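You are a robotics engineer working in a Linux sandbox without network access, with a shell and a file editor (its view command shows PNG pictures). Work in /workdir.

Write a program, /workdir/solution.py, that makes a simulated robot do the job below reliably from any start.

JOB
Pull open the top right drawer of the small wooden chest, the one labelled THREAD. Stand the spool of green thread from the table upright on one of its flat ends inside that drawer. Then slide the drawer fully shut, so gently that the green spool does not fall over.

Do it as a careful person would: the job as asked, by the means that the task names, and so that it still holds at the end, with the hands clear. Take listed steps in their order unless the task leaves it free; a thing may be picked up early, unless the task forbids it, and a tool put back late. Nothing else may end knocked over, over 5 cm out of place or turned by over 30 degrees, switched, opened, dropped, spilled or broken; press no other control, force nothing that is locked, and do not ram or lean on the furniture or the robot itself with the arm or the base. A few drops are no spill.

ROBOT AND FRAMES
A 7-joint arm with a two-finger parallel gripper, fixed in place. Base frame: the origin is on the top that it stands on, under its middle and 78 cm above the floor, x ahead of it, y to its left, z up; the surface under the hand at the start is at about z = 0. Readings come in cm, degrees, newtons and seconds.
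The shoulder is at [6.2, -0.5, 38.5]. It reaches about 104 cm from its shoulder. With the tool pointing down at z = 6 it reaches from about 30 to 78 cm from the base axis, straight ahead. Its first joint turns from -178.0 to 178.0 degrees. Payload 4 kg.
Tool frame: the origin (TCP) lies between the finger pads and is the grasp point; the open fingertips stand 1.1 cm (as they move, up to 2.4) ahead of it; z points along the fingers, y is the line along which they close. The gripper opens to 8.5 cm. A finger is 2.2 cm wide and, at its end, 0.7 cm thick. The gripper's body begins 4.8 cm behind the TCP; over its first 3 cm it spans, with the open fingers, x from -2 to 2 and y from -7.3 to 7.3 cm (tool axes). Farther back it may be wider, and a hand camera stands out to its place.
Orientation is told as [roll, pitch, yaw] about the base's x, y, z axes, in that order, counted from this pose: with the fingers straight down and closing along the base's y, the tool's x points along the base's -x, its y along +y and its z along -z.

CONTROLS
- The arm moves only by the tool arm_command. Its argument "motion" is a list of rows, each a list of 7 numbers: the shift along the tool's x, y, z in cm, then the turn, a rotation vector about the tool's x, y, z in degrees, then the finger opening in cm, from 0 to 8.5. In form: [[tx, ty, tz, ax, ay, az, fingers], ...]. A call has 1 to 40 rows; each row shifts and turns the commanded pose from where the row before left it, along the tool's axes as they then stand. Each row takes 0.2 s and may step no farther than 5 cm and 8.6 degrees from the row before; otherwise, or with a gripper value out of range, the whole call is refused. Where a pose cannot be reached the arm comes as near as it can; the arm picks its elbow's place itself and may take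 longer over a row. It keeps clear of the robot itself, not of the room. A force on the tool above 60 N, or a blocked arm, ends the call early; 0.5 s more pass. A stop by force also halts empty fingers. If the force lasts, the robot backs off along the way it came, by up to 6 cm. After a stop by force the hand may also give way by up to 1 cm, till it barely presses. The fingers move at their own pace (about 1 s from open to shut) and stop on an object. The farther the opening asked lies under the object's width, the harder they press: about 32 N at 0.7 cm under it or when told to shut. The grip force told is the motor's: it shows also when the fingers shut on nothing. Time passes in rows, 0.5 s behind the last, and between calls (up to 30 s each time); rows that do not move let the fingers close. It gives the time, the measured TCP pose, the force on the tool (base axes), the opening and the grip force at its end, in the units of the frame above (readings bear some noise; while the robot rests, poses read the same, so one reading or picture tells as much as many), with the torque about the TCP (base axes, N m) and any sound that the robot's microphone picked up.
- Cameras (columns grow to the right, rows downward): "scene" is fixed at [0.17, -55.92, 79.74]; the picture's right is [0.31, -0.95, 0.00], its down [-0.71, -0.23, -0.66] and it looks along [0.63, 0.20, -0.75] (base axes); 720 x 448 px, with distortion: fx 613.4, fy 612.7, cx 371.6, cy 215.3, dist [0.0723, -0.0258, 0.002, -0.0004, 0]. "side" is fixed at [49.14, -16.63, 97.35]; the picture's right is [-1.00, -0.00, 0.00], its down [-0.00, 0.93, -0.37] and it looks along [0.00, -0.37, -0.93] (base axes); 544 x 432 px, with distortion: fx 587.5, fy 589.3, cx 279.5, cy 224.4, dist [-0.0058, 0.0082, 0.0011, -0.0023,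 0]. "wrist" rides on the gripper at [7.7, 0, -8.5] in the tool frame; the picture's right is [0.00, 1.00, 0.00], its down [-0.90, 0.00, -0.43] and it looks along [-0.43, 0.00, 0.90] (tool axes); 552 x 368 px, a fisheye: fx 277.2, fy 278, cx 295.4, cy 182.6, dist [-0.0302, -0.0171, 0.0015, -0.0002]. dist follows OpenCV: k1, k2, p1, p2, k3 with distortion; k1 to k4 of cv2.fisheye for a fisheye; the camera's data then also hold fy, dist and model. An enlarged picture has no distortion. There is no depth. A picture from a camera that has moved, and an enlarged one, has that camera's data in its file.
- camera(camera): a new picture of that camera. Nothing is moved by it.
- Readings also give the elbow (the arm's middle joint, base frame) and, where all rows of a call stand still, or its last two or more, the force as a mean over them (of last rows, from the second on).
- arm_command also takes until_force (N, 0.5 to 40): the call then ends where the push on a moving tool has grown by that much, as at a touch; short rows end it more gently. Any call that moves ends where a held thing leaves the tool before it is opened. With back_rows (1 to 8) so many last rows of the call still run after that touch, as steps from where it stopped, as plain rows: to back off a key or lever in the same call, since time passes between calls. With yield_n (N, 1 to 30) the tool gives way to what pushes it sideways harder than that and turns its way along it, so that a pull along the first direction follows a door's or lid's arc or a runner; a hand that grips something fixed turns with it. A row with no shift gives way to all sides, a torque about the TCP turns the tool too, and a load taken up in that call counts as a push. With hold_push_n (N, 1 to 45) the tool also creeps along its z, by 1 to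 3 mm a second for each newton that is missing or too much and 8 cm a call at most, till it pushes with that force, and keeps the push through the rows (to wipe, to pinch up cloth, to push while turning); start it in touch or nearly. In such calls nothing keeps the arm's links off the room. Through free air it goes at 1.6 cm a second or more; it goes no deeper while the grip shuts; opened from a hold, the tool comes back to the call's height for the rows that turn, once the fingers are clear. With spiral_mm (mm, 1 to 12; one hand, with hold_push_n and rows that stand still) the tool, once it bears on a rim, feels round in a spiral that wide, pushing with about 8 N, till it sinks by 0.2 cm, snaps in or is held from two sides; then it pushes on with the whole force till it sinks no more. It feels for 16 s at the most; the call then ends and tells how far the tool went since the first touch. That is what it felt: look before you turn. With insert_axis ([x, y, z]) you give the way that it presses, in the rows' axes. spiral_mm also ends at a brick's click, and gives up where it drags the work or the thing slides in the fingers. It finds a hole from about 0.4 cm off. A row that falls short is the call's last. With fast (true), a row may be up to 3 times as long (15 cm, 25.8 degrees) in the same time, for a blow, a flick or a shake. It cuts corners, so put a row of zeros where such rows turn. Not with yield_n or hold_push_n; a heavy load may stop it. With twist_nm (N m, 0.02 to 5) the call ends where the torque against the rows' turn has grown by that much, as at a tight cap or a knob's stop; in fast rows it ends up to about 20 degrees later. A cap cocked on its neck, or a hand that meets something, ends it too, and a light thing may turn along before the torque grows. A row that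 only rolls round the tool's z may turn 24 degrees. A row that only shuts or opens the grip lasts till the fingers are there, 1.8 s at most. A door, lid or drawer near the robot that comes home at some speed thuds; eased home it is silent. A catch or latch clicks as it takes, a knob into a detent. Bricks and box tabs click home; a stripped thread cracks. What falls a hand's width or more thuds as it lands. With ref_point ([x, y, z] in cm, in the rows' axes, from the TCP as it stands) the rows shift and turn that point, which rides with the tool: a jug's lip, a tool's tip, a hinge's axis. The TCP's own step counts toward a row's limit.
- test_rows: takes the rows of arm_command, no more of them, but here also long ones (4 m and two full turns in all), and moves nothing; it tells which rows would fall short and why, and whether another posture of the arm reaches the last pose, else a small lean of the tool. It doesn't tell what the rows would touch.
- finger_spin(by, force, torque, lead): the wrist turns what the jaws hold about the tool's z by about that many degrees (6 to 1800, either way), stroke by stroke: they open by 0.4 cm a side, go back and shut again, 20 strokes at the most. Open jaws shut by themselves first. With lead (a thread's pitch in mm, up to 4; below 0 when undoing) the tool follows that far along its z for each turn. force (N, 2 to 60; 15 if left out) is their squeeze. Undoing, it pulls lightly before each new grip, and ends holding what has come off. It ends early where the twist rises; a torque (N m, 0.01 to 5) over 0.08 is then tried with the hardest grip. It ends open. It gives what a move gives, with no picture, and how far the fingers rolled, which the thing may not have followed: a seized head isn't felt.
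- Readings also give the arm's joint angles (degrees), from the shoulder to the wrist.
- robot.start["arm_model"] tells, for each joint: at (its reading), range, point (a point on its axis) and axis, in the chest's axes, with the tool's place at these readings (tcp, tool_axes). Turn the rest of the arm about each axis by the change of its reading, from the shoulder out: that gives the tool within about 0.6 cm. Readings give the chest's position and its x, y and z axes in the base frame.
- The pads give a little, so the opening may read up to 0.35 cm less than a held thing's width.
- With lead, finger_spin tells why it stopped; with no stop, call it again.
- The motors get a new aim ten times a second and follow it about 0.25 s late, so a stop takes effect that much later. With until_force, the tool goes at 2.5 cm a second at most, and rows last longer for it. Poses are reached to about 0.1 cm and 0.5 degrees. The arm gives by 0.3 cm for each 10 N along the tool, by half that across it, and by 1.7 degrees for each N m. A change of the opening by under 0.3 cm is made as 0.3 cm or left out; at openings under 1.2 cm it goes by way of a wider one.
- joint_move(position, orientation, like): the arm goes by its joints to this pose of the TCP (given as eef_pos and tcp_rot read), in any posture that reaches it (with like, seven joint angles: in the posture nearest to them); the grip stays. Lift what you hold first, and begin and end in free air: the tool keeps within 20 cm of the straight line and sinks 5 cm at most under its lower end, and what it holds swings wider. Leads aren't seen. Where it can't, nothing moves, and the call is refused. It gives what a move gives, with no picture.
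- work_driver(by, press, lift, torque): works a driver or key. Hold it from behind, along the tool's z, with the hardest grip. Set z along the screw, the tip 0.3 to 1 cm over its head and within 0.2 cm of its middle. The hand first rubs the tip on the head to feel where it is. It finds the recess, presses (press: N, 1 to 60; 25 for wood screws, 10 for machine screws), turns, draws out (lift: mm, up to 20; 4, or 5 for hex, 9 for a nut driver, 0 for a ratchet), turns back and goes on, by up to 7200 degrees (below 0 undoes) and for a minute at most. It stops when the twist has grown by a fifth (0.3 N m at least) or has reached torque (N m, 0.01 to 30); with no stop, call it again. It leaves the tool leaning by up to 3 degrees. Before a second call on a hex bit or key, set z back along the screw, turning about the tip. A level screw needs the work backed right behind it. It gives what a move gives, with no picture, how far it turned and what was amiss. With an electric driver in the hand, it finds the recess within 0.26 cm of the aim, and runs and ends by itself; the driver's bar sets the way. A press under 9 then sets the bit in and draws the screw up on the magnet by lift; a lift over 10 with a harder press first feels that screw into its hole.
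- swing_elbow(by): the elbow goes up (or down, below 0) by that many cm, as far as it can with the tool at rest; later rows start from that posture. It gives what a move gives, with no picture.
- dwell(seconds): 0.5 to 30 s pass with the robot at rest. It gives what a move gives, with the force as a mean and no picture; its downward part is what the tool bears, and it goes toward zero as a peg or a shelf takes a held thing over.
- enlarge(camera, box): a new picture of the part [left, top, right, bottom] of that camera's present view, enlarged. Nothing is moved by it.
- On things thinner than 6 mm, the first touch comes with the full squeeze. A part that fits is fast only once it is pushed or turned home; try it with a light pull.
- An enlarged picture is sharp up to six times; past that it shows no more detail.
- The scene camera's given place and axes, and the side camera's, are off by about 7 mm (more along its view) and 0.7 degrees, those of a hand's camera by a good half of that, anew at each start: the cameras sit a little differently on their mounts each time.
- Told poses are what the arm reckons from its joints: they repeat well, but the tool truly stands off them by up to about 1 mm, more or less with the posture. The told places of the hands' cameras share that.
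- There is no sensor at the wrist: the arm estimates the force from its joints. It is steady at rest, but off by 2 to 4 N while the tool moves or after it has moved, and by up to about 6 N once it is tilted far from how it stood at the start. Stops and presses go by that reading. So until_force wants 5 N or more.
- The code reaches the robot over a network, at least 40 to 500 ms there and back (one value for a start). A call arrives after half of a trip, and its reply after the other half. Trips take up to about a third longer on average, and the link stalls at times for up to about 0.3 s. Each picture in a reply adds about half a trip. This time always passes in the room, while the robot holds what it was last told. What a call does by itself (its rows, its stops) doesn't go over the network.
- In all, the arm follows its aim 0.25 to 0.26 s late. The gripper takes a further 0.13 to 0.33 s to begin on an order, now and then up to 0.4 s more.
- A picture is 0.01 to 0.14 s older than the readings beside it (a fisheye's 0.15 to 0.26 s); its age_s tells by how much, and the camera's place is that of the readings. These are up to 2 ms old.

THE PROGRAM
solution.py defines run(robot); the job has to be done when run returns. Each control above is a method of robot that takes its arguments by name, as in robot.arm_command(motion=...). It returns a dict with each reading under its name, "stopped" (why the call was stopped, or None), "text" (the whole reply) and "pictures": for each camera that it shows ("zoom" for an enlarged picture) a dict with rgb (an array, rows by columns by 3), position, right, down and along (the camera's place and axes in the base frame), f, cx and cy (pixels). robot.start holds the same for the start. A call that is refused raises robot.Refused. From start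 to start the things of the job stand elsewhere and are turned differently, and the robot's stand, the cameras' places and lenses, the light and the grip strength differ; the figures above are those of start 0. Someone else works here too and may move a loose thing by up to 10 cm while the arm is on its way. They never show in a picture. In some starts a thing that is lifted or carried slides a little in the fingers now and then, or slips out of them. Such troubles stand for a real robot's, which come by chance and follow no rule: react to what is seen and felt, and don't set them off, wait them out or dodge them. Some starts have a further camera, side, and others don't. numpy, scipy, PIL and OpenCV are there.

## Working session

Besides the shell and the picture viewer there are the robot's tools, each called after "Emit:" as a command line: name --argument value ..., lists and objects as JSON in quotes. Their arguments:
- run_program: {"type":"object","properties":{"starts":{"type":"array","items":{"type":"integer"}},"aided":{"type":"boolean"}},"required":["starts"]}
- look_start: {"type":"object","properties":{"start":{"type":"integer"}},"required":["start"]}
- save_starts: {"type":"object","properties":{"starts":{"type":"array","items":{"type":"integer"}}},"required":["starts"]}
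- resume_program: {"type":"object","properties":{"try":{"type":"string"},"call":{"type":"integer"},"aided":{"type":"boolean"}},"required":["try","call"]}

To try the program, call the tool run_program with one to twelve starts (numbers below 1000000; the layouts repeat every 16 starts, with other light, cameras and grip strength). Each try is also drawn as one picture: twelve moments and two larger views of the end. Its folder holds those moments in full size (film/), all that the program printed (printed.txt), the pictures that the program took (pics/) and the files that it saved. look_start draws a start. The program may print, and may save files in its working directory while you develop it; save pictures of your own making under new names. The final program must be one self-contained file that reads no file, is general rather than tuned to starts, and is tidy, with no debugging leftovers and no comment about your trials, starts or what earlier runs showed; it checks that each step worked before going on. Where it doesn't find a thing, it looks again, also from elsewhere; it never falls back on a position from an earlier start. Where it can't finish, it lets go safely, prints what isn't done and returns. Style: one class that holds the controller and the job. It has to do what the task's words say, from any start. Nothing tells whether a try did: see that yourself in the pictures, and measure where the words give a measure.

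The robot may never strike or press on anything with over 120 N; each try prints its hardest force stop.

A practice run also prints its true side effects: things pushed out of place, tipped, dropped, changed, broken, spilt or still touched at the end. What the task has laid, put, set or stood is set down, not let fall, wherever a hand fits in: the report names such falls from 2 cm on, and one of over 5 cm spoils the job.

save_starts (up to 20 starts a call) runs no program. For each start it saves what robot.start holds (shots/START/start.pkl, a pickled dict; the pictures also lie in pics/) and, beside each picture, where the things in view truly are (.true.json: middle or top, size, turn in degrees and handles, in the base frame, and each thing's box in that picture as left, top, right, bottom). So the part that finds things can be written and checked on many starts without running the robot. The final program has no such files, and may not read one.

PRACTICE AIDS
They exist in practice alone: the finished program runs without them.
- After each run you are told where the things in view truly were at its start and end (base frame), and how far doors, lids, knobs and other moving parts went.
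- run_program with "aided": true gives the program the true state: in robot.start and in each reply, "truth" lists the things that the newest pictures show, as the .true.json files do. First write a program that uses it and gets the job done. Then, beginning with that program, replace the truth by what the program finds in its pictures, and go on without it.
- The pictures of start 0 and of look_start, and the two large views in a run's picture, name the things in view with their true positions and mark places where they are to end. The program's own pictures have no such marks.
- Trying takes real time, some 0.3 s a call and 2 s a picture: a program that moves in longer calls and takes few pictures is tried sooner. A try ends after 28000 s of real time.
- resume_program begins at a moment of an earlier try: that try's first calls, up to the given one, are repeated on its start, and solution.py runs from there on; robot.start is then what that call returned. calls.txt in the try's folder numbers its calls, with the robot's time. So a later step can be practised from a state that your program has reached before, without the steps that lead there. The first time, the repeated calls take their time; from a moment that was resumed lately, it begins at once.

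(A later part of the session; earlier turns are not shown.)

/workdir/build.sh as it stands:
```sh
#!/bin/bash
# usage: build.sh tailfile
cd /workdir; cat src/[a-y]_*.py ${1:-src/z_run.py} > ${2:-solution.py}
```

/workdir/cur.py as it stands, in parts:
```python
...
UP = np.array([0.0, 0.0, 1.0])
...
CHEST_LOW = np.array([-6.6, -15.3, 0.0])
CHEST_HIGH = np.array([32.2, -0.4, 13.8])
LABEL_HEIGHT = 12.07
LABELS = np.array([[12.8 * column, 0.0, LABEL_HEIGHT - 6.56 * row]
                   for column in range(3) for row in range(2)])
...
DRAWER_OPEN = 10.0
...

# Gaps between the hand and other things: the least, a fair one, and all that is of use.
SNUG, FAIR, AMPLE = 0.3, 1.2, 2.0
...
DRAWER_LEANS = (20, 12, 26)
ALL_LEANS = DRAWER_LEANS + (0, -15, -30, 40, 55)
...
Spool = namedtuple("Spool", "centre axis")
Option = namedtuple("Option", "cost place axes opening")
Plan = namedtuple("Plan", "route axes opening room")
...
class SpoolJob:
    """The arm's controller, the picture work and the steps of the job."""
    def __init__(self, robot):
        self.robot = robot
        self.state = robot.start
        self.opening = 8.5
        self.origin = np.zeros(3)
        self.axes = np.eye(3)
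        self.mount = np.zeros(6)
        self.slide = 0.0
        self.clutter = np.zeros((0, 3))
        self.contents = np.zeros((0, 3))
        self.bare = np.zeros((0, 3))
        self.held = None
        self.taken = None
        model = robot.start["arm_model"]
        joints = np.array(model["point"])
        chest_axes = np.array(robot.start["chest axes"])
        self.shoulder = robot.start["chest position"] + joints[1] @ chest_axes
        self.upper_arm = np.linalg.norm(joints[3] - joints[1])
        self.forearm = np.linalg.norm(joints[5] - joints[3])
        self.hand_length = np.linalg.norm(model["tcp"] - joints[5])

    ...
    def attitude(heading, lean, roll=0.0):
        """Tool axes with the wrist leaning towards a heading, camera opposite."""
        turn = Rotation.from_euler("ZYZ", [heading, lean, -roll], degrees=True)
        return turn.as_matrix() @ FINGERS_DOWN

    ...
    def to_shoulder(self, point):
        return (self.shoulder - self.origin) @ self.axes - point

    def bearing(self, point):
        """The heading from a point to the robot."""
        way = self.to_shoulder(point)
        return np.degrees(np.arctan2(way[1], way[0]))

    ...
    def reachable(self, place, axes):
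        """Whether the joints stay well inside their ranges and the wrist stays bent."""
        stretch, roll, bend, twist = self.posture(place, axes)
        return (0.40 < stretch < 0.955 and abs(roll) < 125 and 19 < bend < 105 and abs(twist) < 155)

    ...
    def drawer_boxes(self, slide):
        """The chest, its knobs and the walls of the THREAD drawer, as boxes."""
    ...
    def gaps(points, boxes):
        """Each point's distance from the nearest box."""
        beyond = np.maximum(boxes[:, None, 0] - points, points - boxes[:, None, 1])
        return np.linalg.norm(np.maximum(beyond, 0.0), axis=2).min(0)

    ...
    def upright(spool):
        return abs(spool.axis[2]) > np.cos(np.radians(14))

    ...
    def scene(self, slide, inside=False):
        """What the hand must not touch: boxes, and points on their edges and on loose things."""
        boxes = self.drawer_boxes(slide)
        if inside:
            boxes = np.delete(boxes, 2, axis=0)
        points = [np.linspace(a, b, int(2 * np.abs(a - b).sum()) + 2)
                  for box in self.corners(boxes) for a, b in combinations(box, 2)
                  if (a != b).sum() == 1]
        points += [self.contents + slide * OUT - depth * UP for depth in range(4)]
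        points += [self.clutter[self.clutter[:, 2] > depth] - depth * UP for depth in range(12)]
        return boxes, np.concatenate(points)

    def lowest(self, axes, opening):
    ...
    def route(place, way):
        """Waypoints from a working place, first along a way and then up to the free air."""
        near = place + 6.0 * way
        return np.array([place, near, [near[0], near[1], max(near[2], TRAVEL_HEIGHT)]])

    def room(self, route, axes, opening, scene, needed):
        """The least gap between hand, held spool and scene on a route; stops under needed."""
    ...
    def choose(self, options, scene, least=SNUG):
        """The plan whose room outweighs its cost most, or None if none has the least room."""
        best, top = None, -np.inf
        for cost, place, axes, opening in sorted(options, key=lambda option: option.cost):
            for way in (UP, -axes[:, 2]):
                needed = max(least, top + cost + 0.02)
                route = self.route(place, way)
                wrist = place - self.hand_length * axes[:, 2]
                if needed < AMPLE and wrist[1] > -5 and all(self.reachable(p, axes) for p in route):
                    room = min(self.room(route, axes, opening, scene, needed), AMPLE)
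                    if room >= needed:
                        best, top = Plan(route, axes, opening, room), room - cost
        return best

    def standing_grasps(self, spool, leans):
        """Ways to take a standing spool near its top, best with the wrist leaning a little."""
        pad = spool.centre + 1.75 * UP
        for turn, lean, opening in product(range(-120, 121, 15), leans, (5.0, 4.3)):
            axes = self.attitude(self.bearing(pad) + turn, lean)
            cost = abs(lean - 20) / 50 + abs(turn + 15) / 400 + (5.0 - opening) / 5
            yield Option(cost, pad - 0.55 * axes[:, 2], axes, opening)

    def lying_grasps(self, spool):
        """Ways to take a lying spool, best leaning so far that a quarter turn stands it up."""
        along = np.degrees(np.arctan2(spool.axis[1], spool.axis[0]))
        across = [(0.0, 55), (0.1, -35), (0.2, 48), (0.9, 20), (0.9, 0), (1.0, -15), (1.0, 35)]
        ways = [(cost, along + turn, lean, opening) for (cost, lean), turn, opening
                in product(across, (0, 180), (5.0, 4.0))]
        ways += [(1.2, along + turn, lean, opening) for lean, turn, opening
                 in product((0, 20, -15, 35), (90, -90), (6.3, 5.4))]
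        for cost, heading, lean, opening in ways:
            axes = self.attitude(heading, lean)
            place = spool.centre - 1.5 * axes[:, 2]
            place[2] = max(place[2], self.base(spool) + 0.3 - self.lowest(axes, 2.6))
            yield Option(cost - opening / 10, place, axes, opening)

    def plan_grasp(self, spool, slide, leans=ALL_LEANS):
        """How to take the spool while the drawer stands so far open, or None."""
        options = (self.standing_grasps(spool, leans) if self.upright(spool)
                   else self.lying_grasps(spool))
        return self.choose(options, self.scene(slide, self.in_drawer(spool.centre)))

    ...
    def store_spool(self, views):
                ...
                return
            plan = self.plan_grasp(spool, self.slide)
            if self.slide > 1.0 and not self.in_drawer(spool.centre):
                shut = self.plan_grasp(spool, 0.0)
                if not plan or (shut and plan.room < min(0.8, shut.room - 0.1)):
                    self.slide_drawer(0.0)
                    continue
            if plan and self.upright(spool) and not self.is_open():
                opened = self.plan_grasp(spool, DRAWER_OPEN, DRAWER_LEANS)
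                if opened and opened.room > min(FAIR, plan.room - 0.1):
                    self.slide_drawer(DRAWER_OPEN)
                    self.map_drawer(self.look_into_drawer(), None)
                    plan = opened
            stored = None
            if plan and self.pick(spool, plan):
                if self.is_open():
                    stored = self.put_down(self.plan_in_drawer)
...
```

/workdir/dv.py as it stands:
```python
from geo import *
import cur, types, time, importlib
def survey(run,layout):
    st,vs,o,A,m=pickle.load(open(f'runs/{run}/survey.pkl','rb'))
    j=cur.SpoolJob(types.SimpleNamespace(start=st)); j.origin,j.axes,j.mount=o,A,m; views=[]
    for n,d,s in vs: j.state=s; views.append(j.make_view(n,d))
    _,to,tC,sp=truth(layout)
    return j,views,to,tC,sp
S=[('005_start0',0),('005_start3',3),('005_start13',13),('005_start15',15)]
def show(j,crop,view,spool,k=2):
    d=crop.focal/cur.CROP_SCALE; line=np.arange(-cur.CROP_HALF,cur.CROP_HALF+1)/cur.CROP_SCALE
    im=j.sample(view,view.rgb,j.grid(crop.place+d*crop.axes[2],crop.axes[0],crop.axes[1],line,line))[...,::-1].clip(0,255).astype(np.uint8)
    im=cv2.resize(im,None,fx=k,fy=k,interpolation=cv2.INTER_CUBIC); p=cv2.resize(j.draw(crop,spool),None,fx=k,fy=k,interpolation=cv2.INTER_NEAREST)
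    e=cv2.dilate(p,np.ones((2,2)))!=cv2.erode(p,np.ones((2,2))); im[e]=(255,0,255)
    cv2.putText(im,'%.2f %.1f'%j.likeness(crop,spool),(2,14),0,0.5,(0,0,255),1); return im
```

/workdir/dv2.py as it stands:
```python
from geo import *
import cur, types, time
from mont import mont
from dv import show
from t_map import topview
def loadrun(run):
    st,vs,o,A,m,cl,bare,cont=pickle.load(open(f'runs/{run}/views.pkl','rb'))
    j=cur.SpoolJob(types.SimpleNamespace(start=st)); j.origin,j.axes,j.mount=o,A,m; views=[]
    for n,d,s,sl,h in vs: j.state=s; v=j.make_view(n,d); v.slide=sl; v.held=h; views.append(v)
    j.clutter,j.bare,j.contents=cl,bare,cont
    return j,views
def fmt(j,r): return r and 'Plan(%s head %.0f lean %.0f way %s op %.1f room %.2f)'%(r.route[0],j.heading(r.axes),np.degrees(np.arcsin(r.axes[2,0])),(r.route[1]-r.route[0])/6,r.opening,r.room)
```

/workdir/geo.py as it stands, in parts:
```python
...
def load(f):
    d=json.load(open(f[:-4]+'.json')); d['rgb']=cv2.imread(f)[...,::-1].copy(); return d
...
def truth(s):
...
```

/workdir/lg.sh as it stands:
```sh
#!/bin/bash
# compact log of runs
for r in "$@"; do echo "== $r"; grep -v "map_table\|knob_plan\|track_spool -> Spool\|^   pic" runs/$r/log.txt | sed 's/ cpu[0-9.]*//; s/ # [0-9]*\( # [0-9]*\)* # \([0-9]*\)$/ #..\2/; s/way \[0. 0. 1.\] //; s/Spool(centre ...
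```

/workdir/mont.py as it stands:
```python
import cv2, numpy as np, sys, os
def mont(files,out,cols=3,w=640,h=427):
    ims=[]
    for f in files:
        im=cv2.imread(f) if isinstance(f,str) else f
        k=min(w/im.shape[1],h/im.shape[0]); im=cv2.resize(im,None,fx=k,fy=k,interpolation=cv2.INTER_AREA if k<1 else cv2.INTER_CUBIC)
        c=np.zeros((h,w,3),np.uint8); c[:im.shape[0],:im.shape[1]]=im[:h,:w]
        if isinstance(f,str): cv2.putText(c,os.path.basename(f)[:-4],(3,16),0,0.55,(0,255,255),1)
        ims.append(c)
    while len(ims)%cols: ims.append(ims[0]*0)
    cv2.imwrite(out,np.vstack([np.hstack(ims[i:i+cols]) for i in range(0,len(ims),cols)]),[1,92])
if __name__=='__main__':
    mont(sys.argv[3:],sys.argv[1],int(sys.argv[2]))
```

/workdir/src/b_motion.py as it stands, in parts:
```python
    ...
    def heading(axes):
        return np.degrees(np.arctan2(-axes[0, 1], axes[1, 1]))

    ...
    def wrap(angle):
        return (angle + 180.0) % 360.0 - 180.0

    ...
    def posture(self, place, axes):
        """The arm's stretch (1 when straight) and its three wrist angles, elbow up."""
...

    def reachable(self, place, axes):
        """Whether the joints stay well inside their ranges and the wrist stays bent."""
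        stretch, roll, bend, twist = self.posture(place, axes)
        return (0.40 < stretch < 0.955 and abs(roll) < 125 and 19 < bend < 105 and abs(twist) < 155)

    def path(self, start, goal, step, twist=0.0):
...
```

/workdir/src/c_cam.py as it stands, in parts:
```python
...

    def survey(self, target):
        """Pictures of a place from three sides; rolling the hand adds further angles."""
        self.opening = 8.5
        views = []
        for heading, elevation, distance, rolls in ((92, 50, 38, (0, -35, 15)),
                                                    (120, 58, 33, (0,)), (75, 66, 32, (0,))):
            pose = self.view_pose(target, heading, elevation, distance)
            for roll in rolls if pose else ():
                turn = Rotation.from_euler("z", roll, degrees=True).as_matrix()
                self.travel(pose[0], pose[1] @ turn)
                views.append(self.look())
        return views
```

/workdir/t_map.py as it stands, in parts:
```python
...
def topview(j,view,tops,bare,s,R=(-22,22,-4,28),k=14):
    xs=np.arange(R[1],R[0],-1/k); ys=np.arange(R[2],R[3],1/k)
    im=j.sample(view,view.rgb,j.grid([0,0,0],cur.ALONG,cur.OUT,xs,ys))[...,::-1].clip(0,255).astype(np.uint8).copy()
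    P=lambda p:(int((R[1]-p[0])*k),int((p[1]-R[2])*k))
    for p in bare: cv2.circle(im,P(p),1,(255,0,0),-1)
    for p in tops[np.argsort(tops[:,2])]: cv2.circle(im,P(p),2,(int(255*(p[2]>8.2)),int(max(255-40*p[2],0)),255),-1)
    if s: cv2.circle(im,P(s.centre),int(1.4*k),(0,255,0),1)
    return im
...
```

```bash
cd /workdir && ./lg.sh 009_start28 | head -40; grep map_table runs/009_start28/log.txt | head -3; cat t_map.py | head -30
```

```text
== 009_start28
27s unflip -> None [-93. 13. 0. 109. 0. 28. 0.] # 5
30s find_chest -> list6 [ 2.74 -78.85 0. ] -45.2 [ 0.29 0.36 -0.56 0.54 0.05 -0.14]
30s measure_slide -> True 0.05
30s spot_spool -> ([-9.83, 4. , 2.15]), ([0., 0., 1.])) 
30s plan_grasp -> Plan([-9.81 4.18 4.42] head 85 lean 20 op 5.0 room 1.83) 
30s plan_grasp -> Plan([-10.01 4.06 4.42] head 160 lean 20 op 5.0 room 0.66) # 6
46s track_spool -> None 
49s pick -> False #..11
66s unflip -> None [-94. 13. -1. 109. -0. 28. 1.] # 12
69s spot_spool -> ([-9.47, -5.43, 2.15]), ([0., 0., 1.])) 
69s plan_grasp -> None #..16
89s unflip -> None [-94. 13. -1. 109. -0. 28. 1.] # 17
92s spot_spool -> ([-9.48, -5.45, 2.15]), ([0., 0., 1.])) 
92s plan_grasp -> None #..21
111s unflip -> None [-94. 13. -1. 109. -1. 28. 2.] # 22
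115s spot_spool -> ([-9.52, -5.4 , 2.15]), ([0., 0., 1.])) 
115s plan_grasp -> None #..26
135s unflip -> None [-94. 13. -1. 109. -0. 28. 1.] # 27
138s spot_spool -> ([-9.5 , -5.4 , 2.15]), ([0., 0., 1.])) 
138s plan_grasp -> None #..31
159s unflip -> None [-93. 13. -1. 109. 0. 28. 0.] # 32
162s spot_spool -> ([-9.51, -5.42, 2.15]), ([0., 0., 1.])) 
162s plan_grasp -> None #..36
182s unflip -> None [-95. 13. -2. 108. 0. 29. 1.] # 37
185s spot_spool -> ([-9.51, -5.36, 2.15]), ([0., 0., 1.])) 
185s plan_grasp -> None #..41
206s unflip -> None [-94. 13. -1. 109. -0. 28. 1.] # 42
209s spot_spool -> ([-9.47, -5.43, 2.15]), ([0., 0., 1.])) 
209s plan_grasp -> None #..46
229s unflip -> None [-94. 13. -1. 108. -1. 28. 2.] # 47
232s spot_spool -> ([-9.47, -5.47, 2.15]), ([0., 0., 1.])) 
232s plan_grasp -> None #..51
254s unflip -> None [-94. 13. -2. 109. -0. 28. 1.] # 52
257s spot_spool -> ([-9.48, -5.4 , 2.15]), ([0., 0., 1.])) 
257s plan_grasp -> None #..56
278s unflip -> None [-94. 13. -1. 109. -0. 28. 1.] # 57
281s spot_spool -> ([-9.57, -5.47, 2.15]), ([0., 0., 1.])) 
281s plan_grasp -> None #..61
301s unflip -> None [-94. 13. -1. 109. -0. 28. 1.] # 62
30s map_table -> None 1059 94 cpu3.6
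69s map_table -> None 1497 91 cpu2.4
92s map_table -> None 1532 90 cpu2.0
from dv import *
from mont import mont
def topview(j,view,tops,bare,s,R=(-22,22,-4,28),k=14):
    xs=np.arange(R[1],R[0],-1/k); ys=np.arange(R[2],R[3],1/k)
    im=j.sample(view,view.rgb,j.grid([0,0,0],cur.ALONG,cur.OUT,xs,ys))[...,::-1].clip(0,255).astype(np.uint8).copy()
    P=lambda p:(int((R[1]-p[0])*k),int((p[1]-R[2])*k))
    for p in bare: cv2.circle(im,P(p),1,(255,0,0),-1)
    for p in tops[np.argsort(tops[:,2])]: cv2.circle(im,P(p),2,(int(255*(p[2]>8.2)),int(max(255-40*p[2],0)),255),-1)
    if s: cv2.circle(im,P(s.centre),int(1.4*k),(0,255,0),1)
    return im
if __name__=='__main__':
  ims=[]
  for r,l in S:
    j,v,o,C,sp=survey(r,l); j.fit_chest(v,1.5); j.fit_chest(v,0.8); s=j.spot_spool(v); j.map_table(v,s); tops,bare=j.clutter,j.bare; print('near spool',np.linalg.norm((tops-s.centre)[:,:2],axis=1).min().round(1))
    ims.append(topview(j,v[-1],tops,bare,s))
    for n,c in (('glue',(7.3,16.9)),('blend',(0.4,17.3))):
        t=tops[np.linalg.norm(tops[:,:2]-c,axis=1)<2.5]; h=t[t[:,2]>t[:,2].max()-1.6]; print(l,n,len(t),t[:,2].max(),h[:,:2].min(0),h[:,:2].max(0))
  mont(ims,'view/m.jpg',2,616,448)
```

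View /workdir/runs/009_start28/film.png

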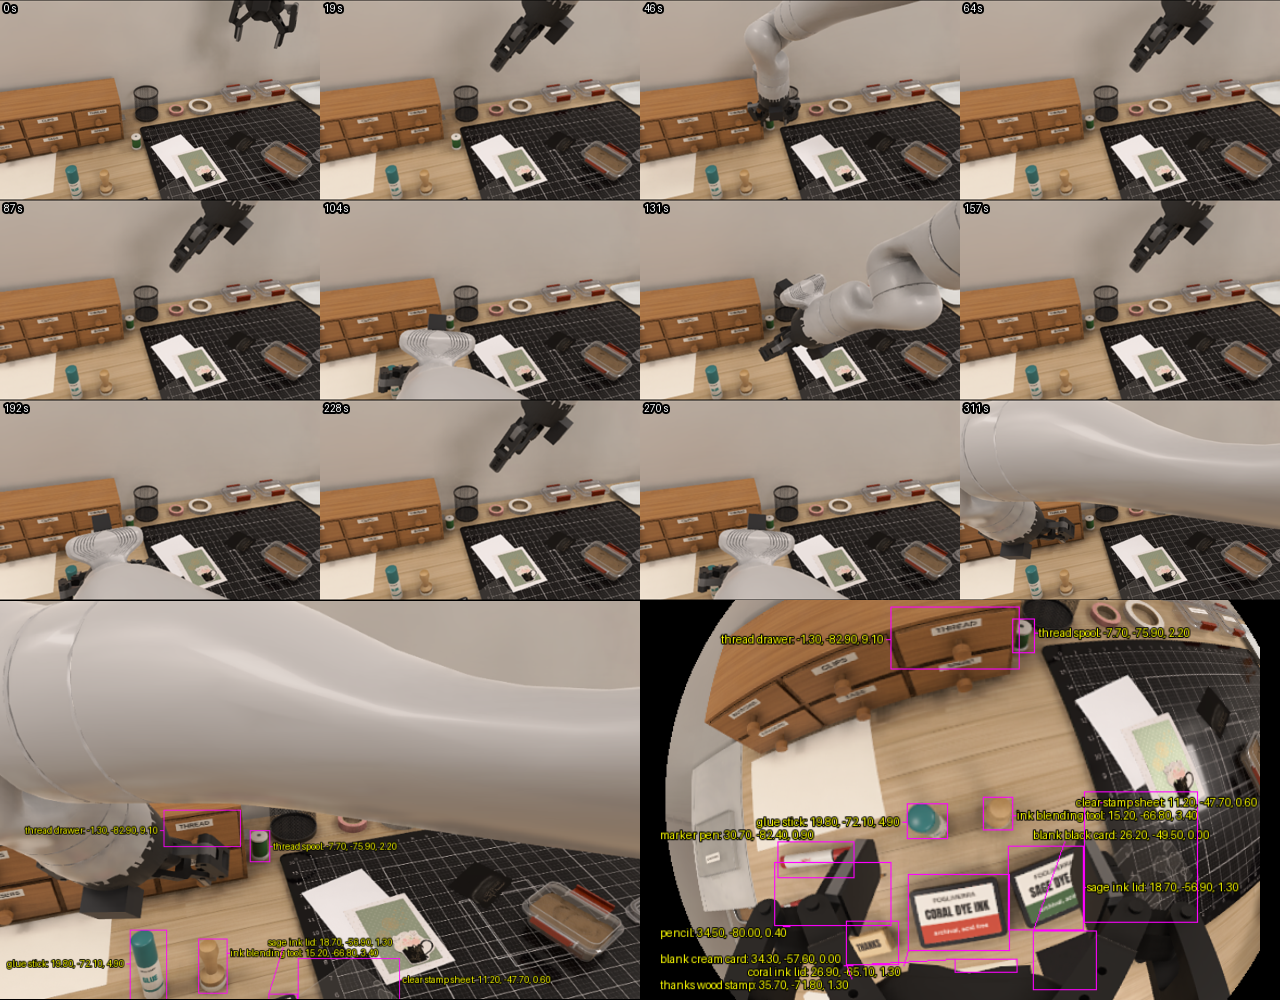

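```bash
cd /workdir && ./build.sh empty.py cur.py && cat geo.py | head -30 && cat > t28.py <<'E'
from dv2 import *
np.set_printoptions(precision=2,suppress=True,linewidth=200)
j,v=loadrun('009_start28')
s=cur.Spool(np.array([-9.5,-5.4,2.15]),cur.UP)
print(j.bearing(s.centre), j.to_shoulder(s.centre))
cv2.imwrite('view/m.jpg',topview(j,v[-1],j.clutter,j.bare,s,R=(-30,16,-20,24),k=14))
sc=j.scene(0); cl=j.clutter; j.clutter=cl[:0]; sc0=j.scene(0)
for lean in (0,-15,-30,12,26,40,55,65):
    row=[]
    for turn in range(-120,121,15):
        pad=s.centre+1.75*cur.UP; ax=j.attitude(j.bearing(pad)+turn,lean); pl=pad-0.55*ax[:,2]
        rt=j.route(pl,-ax[:,2]); ok=all(j.reachable(p,ax) for p in rt)
        row.append('%s%.1f/%.1f'%(' ' if ok else 'x',j.room(rt,ax,4.3,sc0,-1),j.room(rt,ax,4.3,sc,-1)))
    print('%3d'%lean,' '.join(row))
E
python3 t28.py
```

```text
import numpy as np, cv2, json, pickle
np.set_printoptions(precision=2,suppress=True,linewidth=200)
def load(f):
    d=json.load(open(f[:-4]+'.json')); d['rgb']=cv2.imread(f)[...,::-1].copy(); return d
def proj(c,P):
    A=np.array([c['right'],c['down'],c['along']],float)
    q=(np.asarray(P,float)-c['position'])@A.T
    x,y=q[...,0]/q[...,2],q[...,1]/q[...,2]; k=c.get('dist')
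    if k is not None:
        if c['model']=='fisheye':
            r=np.hypot(q[...,0],q[...,1])+1e-9; t=np.arctan2(r,q[...,2]); td=t*(1+k[0]*t**2+k[1]*t**4+k[2]*t**6+k[3]*t**8)
            x,y=q[...,0]/r*td,q[...,1]/r*td
        else:
            r=x*x+y*y; g=1+k[0]*r+k[1]*r*r+k[4]*r**3
            x,y=x*g+2*k[2]*x*y+k[3]*(r+2*x*x),y*g+k[2]*(r+2*y*y)+2*k[3]*x*y
    return np.stack([c['f']*x+c['cx'],c.get('fy',c['f'])*y+c['cy']],-1)
def ray(c,uv):
    uv=np.asarray(uv,float).reshape(-1,1,2); K=np.array([[c['f'],0,c['cx']],[0,c.get('fy',c['f']),c['cy']],[0,0,1]])
    k=c.get('dist')
    if k is None: n=cv2.undistortPoints(uv,K,None)
    elif c['model']=='fisheye': n=cv2.fisheye.undistortPoints(uv,K,np.array(k,float))
    else: n=cv2.undistortPoints(uv,K,np.array(k,float))
    n=np.c_[n.reshape(-1,2),np.ones(len(n))]; d=n@np.array([c['right'],c['down'],c['along']],float)
    return d/np.linalg.norm(d,axis=1,keepdims=True)
def frame(h,a):
    a=np.array(a,float); a/=np.linalg.norm(a); return np.array([h[0],h[1],0.]),np.column_stack([[a[1],-a[0],0],a,[0,0,1]])
def ortho(c,o,u,v,ur,vr,s=30,grid=True):
    U,V=np.meshgrid(np.arange(ur[0],ur[1],np.sign(ur[1]-ur[0])/s),np.arange(vr[0],vr[1],np.sign(vr[1]-vr[0])/s))
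    m=proj(c,o+U[...,None]*u+V[...,None]*v).astype(np.float32)
    im=cv2.remap(c['rgb'][...,::-1].copy(),m[...,0],m[...,1],cv2.INTER_CUBIC)
125.28309079083718 [-44.65  63.1   36.32]
  0 x0.0/0.0 x0.0/0.0 x0.0/0.0 x0.0/0.0 x0.0/0.0 x0.0/0.0 x0.0/0.0 x0.0/0.0 x0.0/0.0 x0.0/0.0 x0.0/0.0 x0.0/0.0 x0.0/0.0 x0.0/0.0 x0.0/0.0 x0.0/0.0 x0.0/0.0
-15 x0.0/0.0 x0.0/0.0 x0.0/0.0 x0.0/0.0 x0.0/0.0 x0.0/0.0 x0.0/0.0 x0.0/0.0 x0.0/0.0 x0.0/0.0 x0.0/0.0 x0.0/0.0 x0.0/0.0 x0.0/0.0 x0.0/0.0 x0.0/0.0 x0.0/0.0
-30 x0.8/0.0 x0.2/0.0 x0.0/0.0 x0.0/0.0 x0.0/0.0 x0.0/0.0 x0.0/0.0 x0.0/0.0 x0.0/0.0 x0.0/0.0 x0.0/0.0 x0.0/0.0 x0.0/0.0 x0.0/0.0 x0.0/0.0 x0.0/0.0 x0.0/0.0
 12 x0.0/0.0 x0.0/0.0 x0.0/0.0 x0.0/0.0 x0.0/0.0 x0.0/0.0 x0.0/0.0 x0.0/0.0 x0.0/0.0 x0.0/0.0 x0.0/0.0 x0.0/0.0 x0.0/0.0 x0.0/0.0 x0.0/0.0 x0.0/0.0 x0.0/0.0
 26 x0.0/0.0 x0.0/0.0 x0.0/0.0 x0.0/0.0 x0.0/0.0  0.0/0.0  0.0/0.0  0.0/0.0  0.0/0.0  0.0/0.0  0.0/0.0  0.0/0.0 x0.0/0.0 x0.0/0.0 x0.0/0.0 x0.0/0.0 x0.0/0.0
 40 x0.0/0.0 x0.0/0.0 x0.0/0.0 x0.0/0.0  0.0/0.0  0.0/0.0  0.0/0.0 x0.0/0.0 x0.0/0.0 x0.0/0.0  0.0/0.0  0.5/0.0  0.7/0.0 x0.0/0.0 x0.0/0.0 x0.0/0.0 x0.0/0.0
 55 x0.0/0.0 x0.0/0.0 x0.0/0.0 x0.0/0.0  0.0/0.0  0.0/0.0  0.0/0.0 x0.0/0.0 x0.0/0.0 x0.0/0.0  0.0/0.0  0.4/0.0  0.6/0.0 x0.0/0.0 x0.0/0.0 x0.0/0.0 x0.0/0.0
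 65 x0.0/0.0 x0.0/0.0 x0.0/0.0 x0.0/0.0 x0.0/0.0  0.0/0.0 x0.0/0.0 x0.0/0.0 x0.0/0.0 x0.0/0.0 x0.0/0.0  0.4/0.0 x0.6/0.0 x0.0/0.0 x0.0/0.0 x0.0/0.0 x0.0/0.0
```

View /workdir/view/m.jpg

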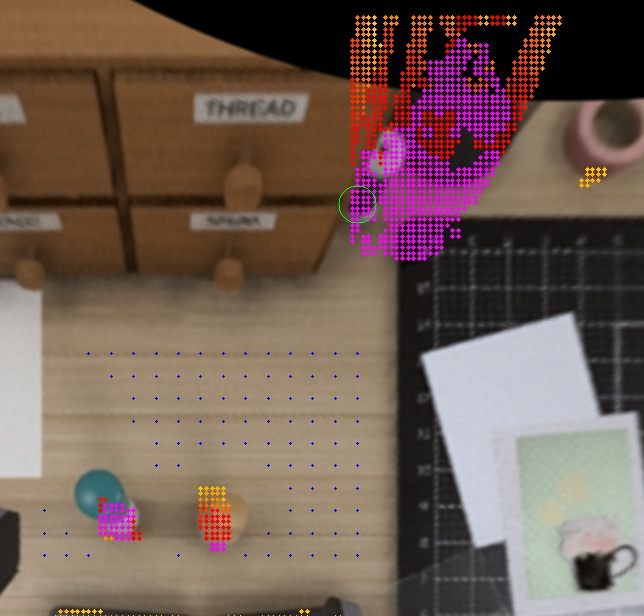

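```bash
cd /workdir && sed -n 30,60p geo.py; cat t_plan.py | head -30; ls shots | tr '\n' ' '; python3 - <<'E'
from geo import *
import glob
seen={}
for l in range(16):
    _,o,C,sp=truth(l)
    for f in glob.glob(f'shots/{l}/pics/*.true.json'):
        d=json.load(open(f)); d=d if isinstance(d,list) else d.get('things',d)
        for t in d:
            if 'middle' in t and 'size' in t:
                p=(np.array(t['middle'])-o)@C
                if -30<p[0]<28 and -18<p[1]<32 and p[2]>0.75 and 'drawer' not in t['name'] and 'spool' not in t['name']: seen.setdefault(t['name'],(p,t['size']))
for k,v in seen.items(): print(k,v[0],v[1])
E
```

```text
    im=cv2.remap(c['rgb'][...,::-1].copy(),m[...,0],m[...,1],cv2.INTER_CUBIC)
    if grid:
        for a in range(int(min(ur)),int(max(ur))+1):
            x=int(abs(a-ur[0])*s); cv2.line(im,(x,0),(x,8),(255,255,0)); 
            if a%2==0: cv2.putText(im,str(a),(x-6,20),0,0.4,(255,255,0))
            for b in range(int(min(vr)),int(max(vr))+1): cv2.circle(im,(x,int(abs(b-vr[0])*s)),1,(255,255,0),-1)
        for b in range(int(min(vr)),int(max(vr))+1): cv2.putText(im,str(b),(2,int(abs(b-vr[0])*s)+4),0,0.4,(255,255,0))
    return im
import glob
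def truth(s):
    st=pickle.load(open(f'shots/{s}/start.pkl','rb')); th={}
    for c in st['pictures']:
        for t in json.load(open(f'shots/{s}/pics/000_{c}.true.json'))['things']:
            th.setdefault((t['name'],tuple(t.get('centre',[]))),{}).update(t)
    d=[t for (n,c),t in th.items() if n=='thread drawer' and 'handles' in t][0]
    o,C=frame(d['handles'][0],d['axis'])
    sp=min((np.array(c) for (n,c) in th if n=='thread spool'),key=lambda p:np.linalg.norm(p-o))
    return st,o,C,sp
from dv import *
def fmt(j,r): return r and 'Plan(%s head %.0f lean %.0f way %s op %.1f room %.2f)'%(r.route[0],j.heading(r.axes),np.degrees(np.arcsin(r.axes[2,0])),(r.route[1]-r.route[0])/6,r.opening,r.room)
def setpose(j,p,R,w):
    j.state=dict(j.state,eef_pos=j.origin+j.axes@p,tcp_rot=cur.Rotation.from_matrix(j.axes@R@cur.FINGERS_DOWN).as_euler('xyz',degrees=True),gripper_width=w)
if __name__=='__main__':
    j,v,o,C,sp=survey(*S[0]); j.fit_chest(v,1.5); j.fit_chest(v,0.8); s=j.spot_spool(v); j.map_table(v,s); clutter,bare=j.clutter,j.bare
    cont=np.array([[x,y-10.15,12.0] for x in np.arange(-1.5,1.6,.3) for y in np.arange(-1.5,1.6,.3) if np.hypot(x,y)<1.5])
    for l in range(16):
        st,o,C,sp=truth(l); j=cur.SpoolJob(types.SimpleNamespace(start=st)); j.origin=o-1.73*C[:,1]; j.axes=C; j.clutter,j.bare,j.contents=clutter,bare,cont
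        s=cur.Spool((sp-j.origin)@C*[1,1,0]+[0,0,2.15],cur.UP); t=time.time()
        a=j.plan_grasp(s,0); b=j.plan_grasp(s,10,cur.DRAWER_LEANS); print(l,s.centre,'knob lean',round(np.degrees(np.arcsin(j.knob_plan().axes[2,0]))),'\n  shut',fmt(j,a),'\n  open',fmt(j,b),round(time.time()-t,1))
        g=b if b and b.room>min(1.2,a.room-.1) else a
        j.held=cur.Spool((s.centre-g.route[0])@g.axes,s.axis@g.axes); setpose(j,g.route[2],g.axes,2.72); j.slide=10; t=time.time()
        print('  put ',fmt(j,j.plan_in_drawer() if g is b else j.plan_on_table()),round(time.time()-t,1))
0 1 10 11 12 13 14 15 2 3 4 5 6 7 8 9 
```

```bash
cd /workdir && python3 - <<'E'
from geo import *
import glob
seen={}
for l in range(16):
    st,o,C,sp=truth(l); o=o-1.73*C[:,1]
    sh=(np.array([6.2,-.5,38.5])-o)@C
    print(l,((sp-o)@C)[:2].round(1),'shoulder',sh[:2].round(0),end=' | ')
    for f in glob.glob(f'shots/{l}/pics/*.true.json'):
        for t in json.load(open(f))['things']:
            if 'centre' in t:
                p=(np.array(t['centre'])-o)@C
                if -30<p[0]<28 and -18<p[1]<32 and p[2]>0.85 and 'drawer' not in t['name'] and 'spool' not in t['name']: seen.setdefault(t['name'],(p,t.get('size')))
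print()
for k,v in seen.items(): print(k,v[0],v[1])
E
```

```text
0 [11.6  7.7] shoulder [-46.  58.] | 1 [-10.1  15.4] shoulder [-46.  58.] | 2 [11.2  7.6] shoulder [-48.  58.] | 3 [-4.7  7.9] shoulder [-53.  63.] | 4 [ 4.6 10.5] shoulder [-42.  53.] | 5 [10.1 10. ] shoulder [-48.  58.] | 6 [-5.4  8.9] shoulder [-48.  58.] | 7 [-7.7  8.3] shoulder [-53.  63.] | 8 [-8.8 10.3] shoulder [-46.  58.] | 9 [-10.7   6.2] shoulder [-46.  58.] | 10 [-6.9  9.6] shoulder [-42.  53.] | 11 [-9.1 11.8] shoulder [-53.  58.] | 12 [-9.8  4.1] shoulder [-53.  58.] | 13 [ 4.3 12.5] shoulder [-42.  53.] | 14 [-3.  11.4] shoulder [-42.  53.] | 15 [ 9.8 12.2] shoulder [-43.  48.] | 
coral ink lid [ 7.3  26.93  1.3 ] [9.8, 6.8, 1.4]
thanks wood stamp [18.3  28.43  1.3 ] [5.0, 2.8, 2.6]
sage ink lid [-4.2  26.93  1.3 ] [9.8, 6.8, 1.4]
handmade wood stamp [27.3  27.93  1.3 ] [5.0, 2.8, 2.6]
ink blending tool [ 0.35 17.36  3.4 ] [3.2, 3.2, 6.8]
glue stick [ 7.3  16.93  4.9 ] [2.5, 2.4, 9.7]
pen pot [-16.19 -10.64   4.9 ] [8.0, 8.0, 9.8]
```

```bash
cd /workdir && nproc && cat > t_feas.py <<'E'
import os; os.environ['OMP_NUM_THREADS']='1'; os.environ['OPENBLAS_NUM_THREADS']='1'
from dv2 import *
import sys, multiprocessing as mp
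CYL=[(0.35,17.36,1.6,6.8),(7.3,16.93,1.25,9.7),(-16.2,-10.64,4.0,9.8)]
BOX=[(7.3,26.93,4.9,3.4,2.0),(-4.2,26.93,4.9,3.4,2.0),(18.3,28.4,2.5,1.4,2.6),(22.3,17.3,6.5,1.2,1.8)]
def trueclutter(pad=0.2):
    g=np.stack(np.meshgrid(np.arange(-30,32,.4),np.arange(-16,32,.4)),-1).reshape(-1,2); out=[]
    for x,y,r,h in CYL: p=g[np.hypot(*(g-[x,y]).T)<r+pad]; out.append(np.c_[p,np.full(len(p),h)])
    for x,y,a,b,h in BOX: p=g[(np.abs(g-[x,y])<[a,b]).all(1)]; out.append(np.c_[p,np.full(len(p),h)])
    return np.concatenate(out)
CL=trueclutter()
def job(l):
    st,o,C,sp=truth(l); j=cur.SpoolJob(types.SimpleNamespace(start=st)); j.origin=o-1.73*C[:,1]; j.axes=C; j.clutter=CL; return j
J={}
def one(a):
    l,x,y=a; j=J.get(l) or J.setdefault(l,job(l))
    s=cur.Spool(np.array([x,y,2.15]),cur.UP)
    gap=min(np.hypot(*(CL[:,:2]-[x,y]).T).min()+.2,j.gaps(np.array([[x,y,3.]]),j.drawer_boxes(0))[0])-1.4
    if gap<0.8: return '   #'
    p=j.plan_grasp(s,0)
    return '   X' if p is None else '%s%.1f'%('*' if p.opening<4 else ' ',p.room)
if __name__=='__main__':
    xs=np.arange(20.5,-13,-2); ys=np.arange(-7.4,24,2)
    for l in map(int,sys.argv[1:]):
        with mp.Pool() as P: r=P.map(one,[(l,x,y) for y in ys for x in xs],4)
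        print('L%-3d'%l,''.join('%4d'%round(x+.01*np.sign(x)) for x in xs))
        for y,row in zip(ys,np.array(r).reshape(len(ys),-1)): print('%4.0f'%y,''.join(row).replace('   #','    ').replace(' 2.0','   .'))
E
time python3 t_feas.py 12 0
```

```text
2
L12    21  19  17  15  13  11   9   7   5   3   1  -2  -4  -6  -8 -10 -12
  -7                                                                X    
  -5                                                                X   X
  -3                                                                X   X
  -1                                                              0.3 0.7
   1                                                              1.9   .
   3    X   X   X               X 0.7 0.6               X 1.0 1.6   .   .
   5    X   X 0.6   X 0.3   X 0.7 0.7 0.7 0.5 0.8 1.2 1.1 1.9   .   .   .
   7    X 1.5 0.6 0.5 0.5 1.6 1.3 1.4 1.7 1.8 1.8 1.7 1.8   .   .   .   .
   9    . 1.4 0.5 0.5 0.9 0.7 0.6 1.3 1.2 1.7   .   .   .   .   .   .   .
  11    . 0.7 0.6   X 0.6   X   X 0.6 0.8 0.7   .   .   .   .   .   .   .
  13  1.7 1.3 0.4   X   X   X   X   X   X   X   X 1.4   .   .   .   .   .
  15                X   X   X           X               .   .   .   .   .
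  17                    X   X                         1.6   .   .   .   .
  19                  0.5   X                         1.4 1.9   .   .   .
  21  0.3 0.9 1.9 1.9 1.8 1.0 1.1 1.4 0.6 0.8     1.4 1.2 1.8   .   .   .
  23  1.7   . 1.9 1.8                                                   .
L0     21  19  17  15  13  11   9   7   5   3   1  -2  -4  -6  -8 -10 -12
  -7                                                                X    
  -5                                                                X   X
  -3                                                                X   X
  -1                                                              0.3 0.4
   1                                                              1.9   .
   3    X   X   X             0.4 0.8 0.5               X 1.1 1.4   .   .
   5  1.8   . 0.5   X 1.2 0.7 0.7 0.8 0.7 0.7 0.7 0.7 0.7 1.8   .   .   .
   7    .   . 1.8 1.6 1.7 1.2 1.5 1.1 1.2 1.7 1.8 1.8 1.7 1.9   .   .   .
   9    .   .   . 1.6 1.3 1.4 1.2 1.4 1.2 1.6 1.9   .   .   .   .   .   .
  11    .   .   . 1.5 0.8 0.6 0.6 1.1 1.1 1.8 1.9   .   .   .   .   .   .
  13    .   .   . 0.7 0.6 0.6   X 0.3 0.8 0.9 1.6   .   .   .   .   .   .
  15              0.6 0.6   X           X               .   .   .   .   .
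  17                  0.6   X                         1.5   .   .   .   .
  19                  0.6   X                         1.5   .   .   .   .
  21  1.4 1.3 1.6 1.6 1.6 1.4 1.3 1.2 0.8 0.8     1.2 1.2 1.7   .   .   .
  23    .   .   . 1.7                                                   .
real	1m12.672s
user	1m45.119s
sys	0m35.575s
```

```bash
cd /workdir && cp -r src src_v1 && python3 - <<'E'
import pickle,re
st=pickle.load(open('shots/0/start.pkl','rb')); print(st['arm_model']['range'])
def sub(f,a,b):
    s=open(f).read(); assert s.count(a)==1,(f,a,s.count(a)); open(f,'w').write(s.replace(a,b))
sub('src/a_head.py','''# Gaps between the hand''','''# Where to take pictures from: heading, elevation, distance and the rolls of the hand.
WIDE_VIEWS = ((92, 50, 38, (0, -35, 15)), (120, 58, 33, (0,)), (75, 66, 32, (0,)))
STEEP_VIEWS = ((65, 75, 29, (0,)), (95, 84, 28, (0,)), (125, 92, 28, (0,)),
               (150, 82, 28, (0,)), (175, 72, 29, (0,)))

# Gaps between the hand''')
sub('src/a_head.py','''        self.taken = None
''','''        self.taken = None
        self.missed = []
''')
sub('src/a_head.py','''LABEL_HEIGHT = 12.07
''','''BEHIND_CHEST = np.array([[-200.0, -200.0, 0.0], [200.0, CHEST_LOW[1], 200.0]])
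LABEL_HEIGHT = 12.07
''')
sub('src/b_motion.py','''    def reachable(self, place, axes):
        """Whether the joints stay well inside their ranges and the wrist stays bent."""
        stretch, roll, bend, twist = self.posture(place, axes)
        return (0.40 < stretch < 0.955 and abs(roll) < 125 and 19 < bend < 105 and abs(twist) < 155)
''','''    def strain(self, place, axes):
        """0 for an easy pose, 1 near the arm's limits or with a straight wrist, else infinite."""
        if (place - self.hand_length * axes[:, 2])[1] < CHEST_LOW[1] + 7:
            return np.inf
        stretch, roll, bend, twist = self.posture(place, axes)
        if 0.40 < stretch < 0.955 and abs(roll) < 125 and 19 < bend < 105 and abs(twist) < 155:
            return 0.0
        if abs(roll) > 125:
            twist = self.wrap(twist + 180)
        return 1.0 if 0.40 < stretch < 0.985 and bend < 112 and abs(twist) < 165 else np.inf

    def reachable(self, place, axes):
        return self.strain(place, axes) == 0
''')
sub('src/c_cam.py','''    def survey(self, target):
        """Pictures of a place from three sides; rolling the hand adds further angles."""''','''    def survey(self, target, stations=WIDE_VIEWS):
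        """Pictures of a place from several sides; rolling the hand adds further angles."""''')
sub('src/c_cam.py','''in ((92, 50, 38, (0, -35, 15)),
                                                    (120, 58, 33, (0,)), (75, 66, 32, (0,))):''','in stations:')
sub('src/g_plan.py','''        return boxes, np.concatenate(points)
''','''        return np.array([*boxes, BEHIND_CHEST]), np.concatenate(points)
''')
sub('src/g_plan.py','''            for way in (UP, -axes[:, 2]):
                needed = max(least, top + cost + 0.02)
                route = self.route(place, way)
                wrist = place - self.hand_length * axes[:, 2]
                if needed < AMPLE and wrist[1] > -5 and all(self.reachable(p, axes) for p in route):
                    room = min(self.room(route, axes, opening, scene, needed), AMPLE)
                    if room >= needed:
                        best, top = Plan(route, axes, opening, room), room - cost
        return best
''','''            if top + cost > AMPLE:
                break
            cost += sum(np.linalg.norm(plan.route[0] - place) < 3 and np.trace(plan.axes.T @ axes) > 2.85
                        for plan in self.missed)
            for way in (UP, -axes[:, 2]):
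                route = self.route(place, way)
                total = cost + 0.7 * max(self.strain(point, axes) for point in route)
                needed = max(least, top + total + 0.02) if total < np.inf else np.inf
                if needed < AMPLE:
                    room = min(self.room(route, axes, opening, scene, needed), AMPLE)
                    if room >= needed:
                        best, top = Plan(route, axes, opening, room), room - total
        return best
''')
sub('src/g_plan.py','''    def lying_grasps(self, spool):''','''    def rim_grasps(self, spool):
        """Ways to take a hemmed-in standing spool by its upper flange, with the very fingertips."""
        pad = spool.centre + 2.0 * UP
        for turn, lean in product(range(-144, 145, 8), range(-32, 73, 8)):
            axes = self.attitude(self.bearing(pad) + turn, lean)
            yield Option(0.9 + abs(lean - 20) / 200, pad - 1.6 * axes[:, 2], axes, 3.9)

    def lying_grasps(self, spool):''')
sub('src/g_plan.py','''    def plan_grasp(self, spool, slide, leans=ALL_LEANS):
        """How to take the spool while the drawer stands so far open, or None."""
        options = (self.standing_grasps(spool, leans) if self.upright(spool)
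                   else self.lying_grasps(spool))
''','''    def plan_grasp(self, spool, slide):
        """How to take the spool while the drawer stands so far open, or None."""
        options = ([*self.standing_grasps(spool, ALL_LEANS), *self.rim_grasps(spool)]
                   if self.upright(spool) else self.lying_grasps(spool))
''')
sub('src/h_steps.py','''opened = self.plan_grasp(spool, DRAWER_OPEN, DRAWER_LEANS)''','''opened = self.choose(self.standing_grasps(spool, DRAWER_LEANS), self.scene(DRAWER_OPEN))''')
E
./build.sh empty.py cur.py && time python3 t_feas.py 12
```

```text
[[-175.0, 175.0], [-126.0, 126.0], [-175.0, 175.0], [2.0, 145.0], [-175.0, 175.0], [-117.0, 117.0], [-175.0, 175.0]]
L12    21  19  17  15  13  11   9   7   5   3   1  -2  -4  -6  -8 -10 -12
  -7                                                                X    
  -5                                                                X*0.3
  -3                                                             *0.4*1.5
  -1                                                             *0.7*1.9
   1                                                              1.9   .
   3 *0.9*0.9   X            *0.5 0.7 0.6            *0.4*1.7 1.6   .   .
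   5  1.9*1.4 0.6*0.4 0.3*1.6 0.7*1.6 0.7*1.3 0.8 1.2*1.8 1.9   .   .   .
   7 *2.0 1.5*2.0*1.3*1.3 1.6 1.3 1.4 1.7 1.8 1.8 1.7 1.8   .   .   .   .
   9    .   . 1.4*1.2 0.9 0.7 0.6 1.3 1.2 1.7   .   .   .   .   .   .   .
  11    .*2.0 0.6*1.1 0.6*1.4*1.3*1.5 0.8 0.7   .   .   .   .   .   .   .
  13  1.7 1.3 1.5*0.6*1.4 0.4   X*0.4*0.6*0.7*1.2*2.0   .   .   .   .   .
  15             *1.4*0.6   X           X               .   .   .   .   .
  17                 *0.7   X                         1.6   .   .   .   .
  19                 *1.3   X                         1.4 1.9   .   .   .
  21 *1.8*2.0 1.9 1.9 1.8 1.0 1.1 1.4 0.6 0.8     1.4 1.2 1.8   .   .   .
  23  1.7   . 1.9 1.8                                                   .
real	1m18.834s
user	1m58.404s
sys	0m33.991s
```

```bash
cd /workdir && cat > t28.py <<'E'
from t_feas import *
j=job(12); j.clutter=trueclutter(0.05)
s=cur.Spool(np.array([-9.5,-5.4,2.15]),cur.UP); sc=j.scene(0); res=[]
for turn in range(-144,145,4):
  for lean in range(-32,81,4):
    pad=s.centre+2.0*cur.UP; ax=j.attitude(j.bearing(pad)+turn,lean); pl=pad-1.6*ax[:,2]
    for w,way in enumerate((cur.UP,-ax[:,2])):
        rt=j.route(pl,way); r=j.room(rt,ax,3.9,sc,0.05)
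        if r>0.05: res.append((r,j.heading(ax),lean,w,max(j.strain(p,ax) for p in rt),*j.posture(rt[0],ax),j.posture(rt[2],ax)[0]))
res.sort(reverse=True); print(len(res)); print(np.array(res[:8])); print(np.array([r for r in res if r[4]<2][:14]))
E
time python3 t28.py
```

```text
23
[[   0.25  133.07   80.      1.      1.      0.73 -166.02   73.47  178.36    0.57]
 [   0.25  133.07   80.      0.      1.      0.73 -166.02   73.47  178.36    0.65]
 [   0.2   133.07   76.      1.      1.      0.72 -165.93   68.32  178.03    0.57]
 [   0.2   133.07   76.      0.      1.      0.72 -165.93   68.32  178.03    0.65]
 [   0.16  129.07   80.      1.      1.      0.73 -173.     74.05  179.26    0.57]
 [   0.16  129.07   80.      0.      1.      0.73 -173.     74.05  179.26    0.64]
 [   0.15  133.07   72.      1.      1.      0.72 -165.76   62.73  177.54    0.58]
 [   0.15  133.07   72.      0.      1.      0.72 -165.76   62.73  177.54    0.65]]
[[   0.25  133.07   80.      1.      1.      0.73 -166.02   73.47  178.36    0.57]
 [   0.25  133.07   80.      0.      1.      0.73 -166.02   73.47  178.36    0.65]
 [   0.2   133.07   76.      1.      1.      0.72 -165.93   68.32  178.03    0.57]
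 [   0.2   133.07   76.      0.      1.      0.72 -165.93   68.32  178.03    0.65]
 [   0.16  129.07   80.      1.      1.      0.73 -173.     74.05  179.26    0.57]
 [   0.16  129.07   80.      0.      1.      0.73 -173.     74.05  179.26    0.64]
 [   0.15  133.07   72.      1.      1.      0.72 -165.76   62.73  177.54    0.58]
 [   0.15  133.07   72.      0.      1.      0.72 -165.76   62.73  177.54    0.65]
 [   0.12  129.07   76.      1.      1.      0.72 -172.97   68.85  179.09    0.57]
 [   0.12  129.07   76.      0.      1.      0.72 -172.97   68.85  179.09    0.64]
 [   0.11  133.07   68.      1.      1.      0.71 -165.47   56.72  176.88    0.58]
 [   0.1   125.07   80.      1.      1.      0.73  180.     74.25  180.      0.56]
 [   0.1   125.07   80.      0.      1.      0.73  180.     74.25  180.      0.64]
 [   0.08  129.07   72.      1.      1.      0.71 -172.89   63.2   178.85    0.57]]
real	0m21.217s
user	0m14.235s
sys	0m6.972s
```

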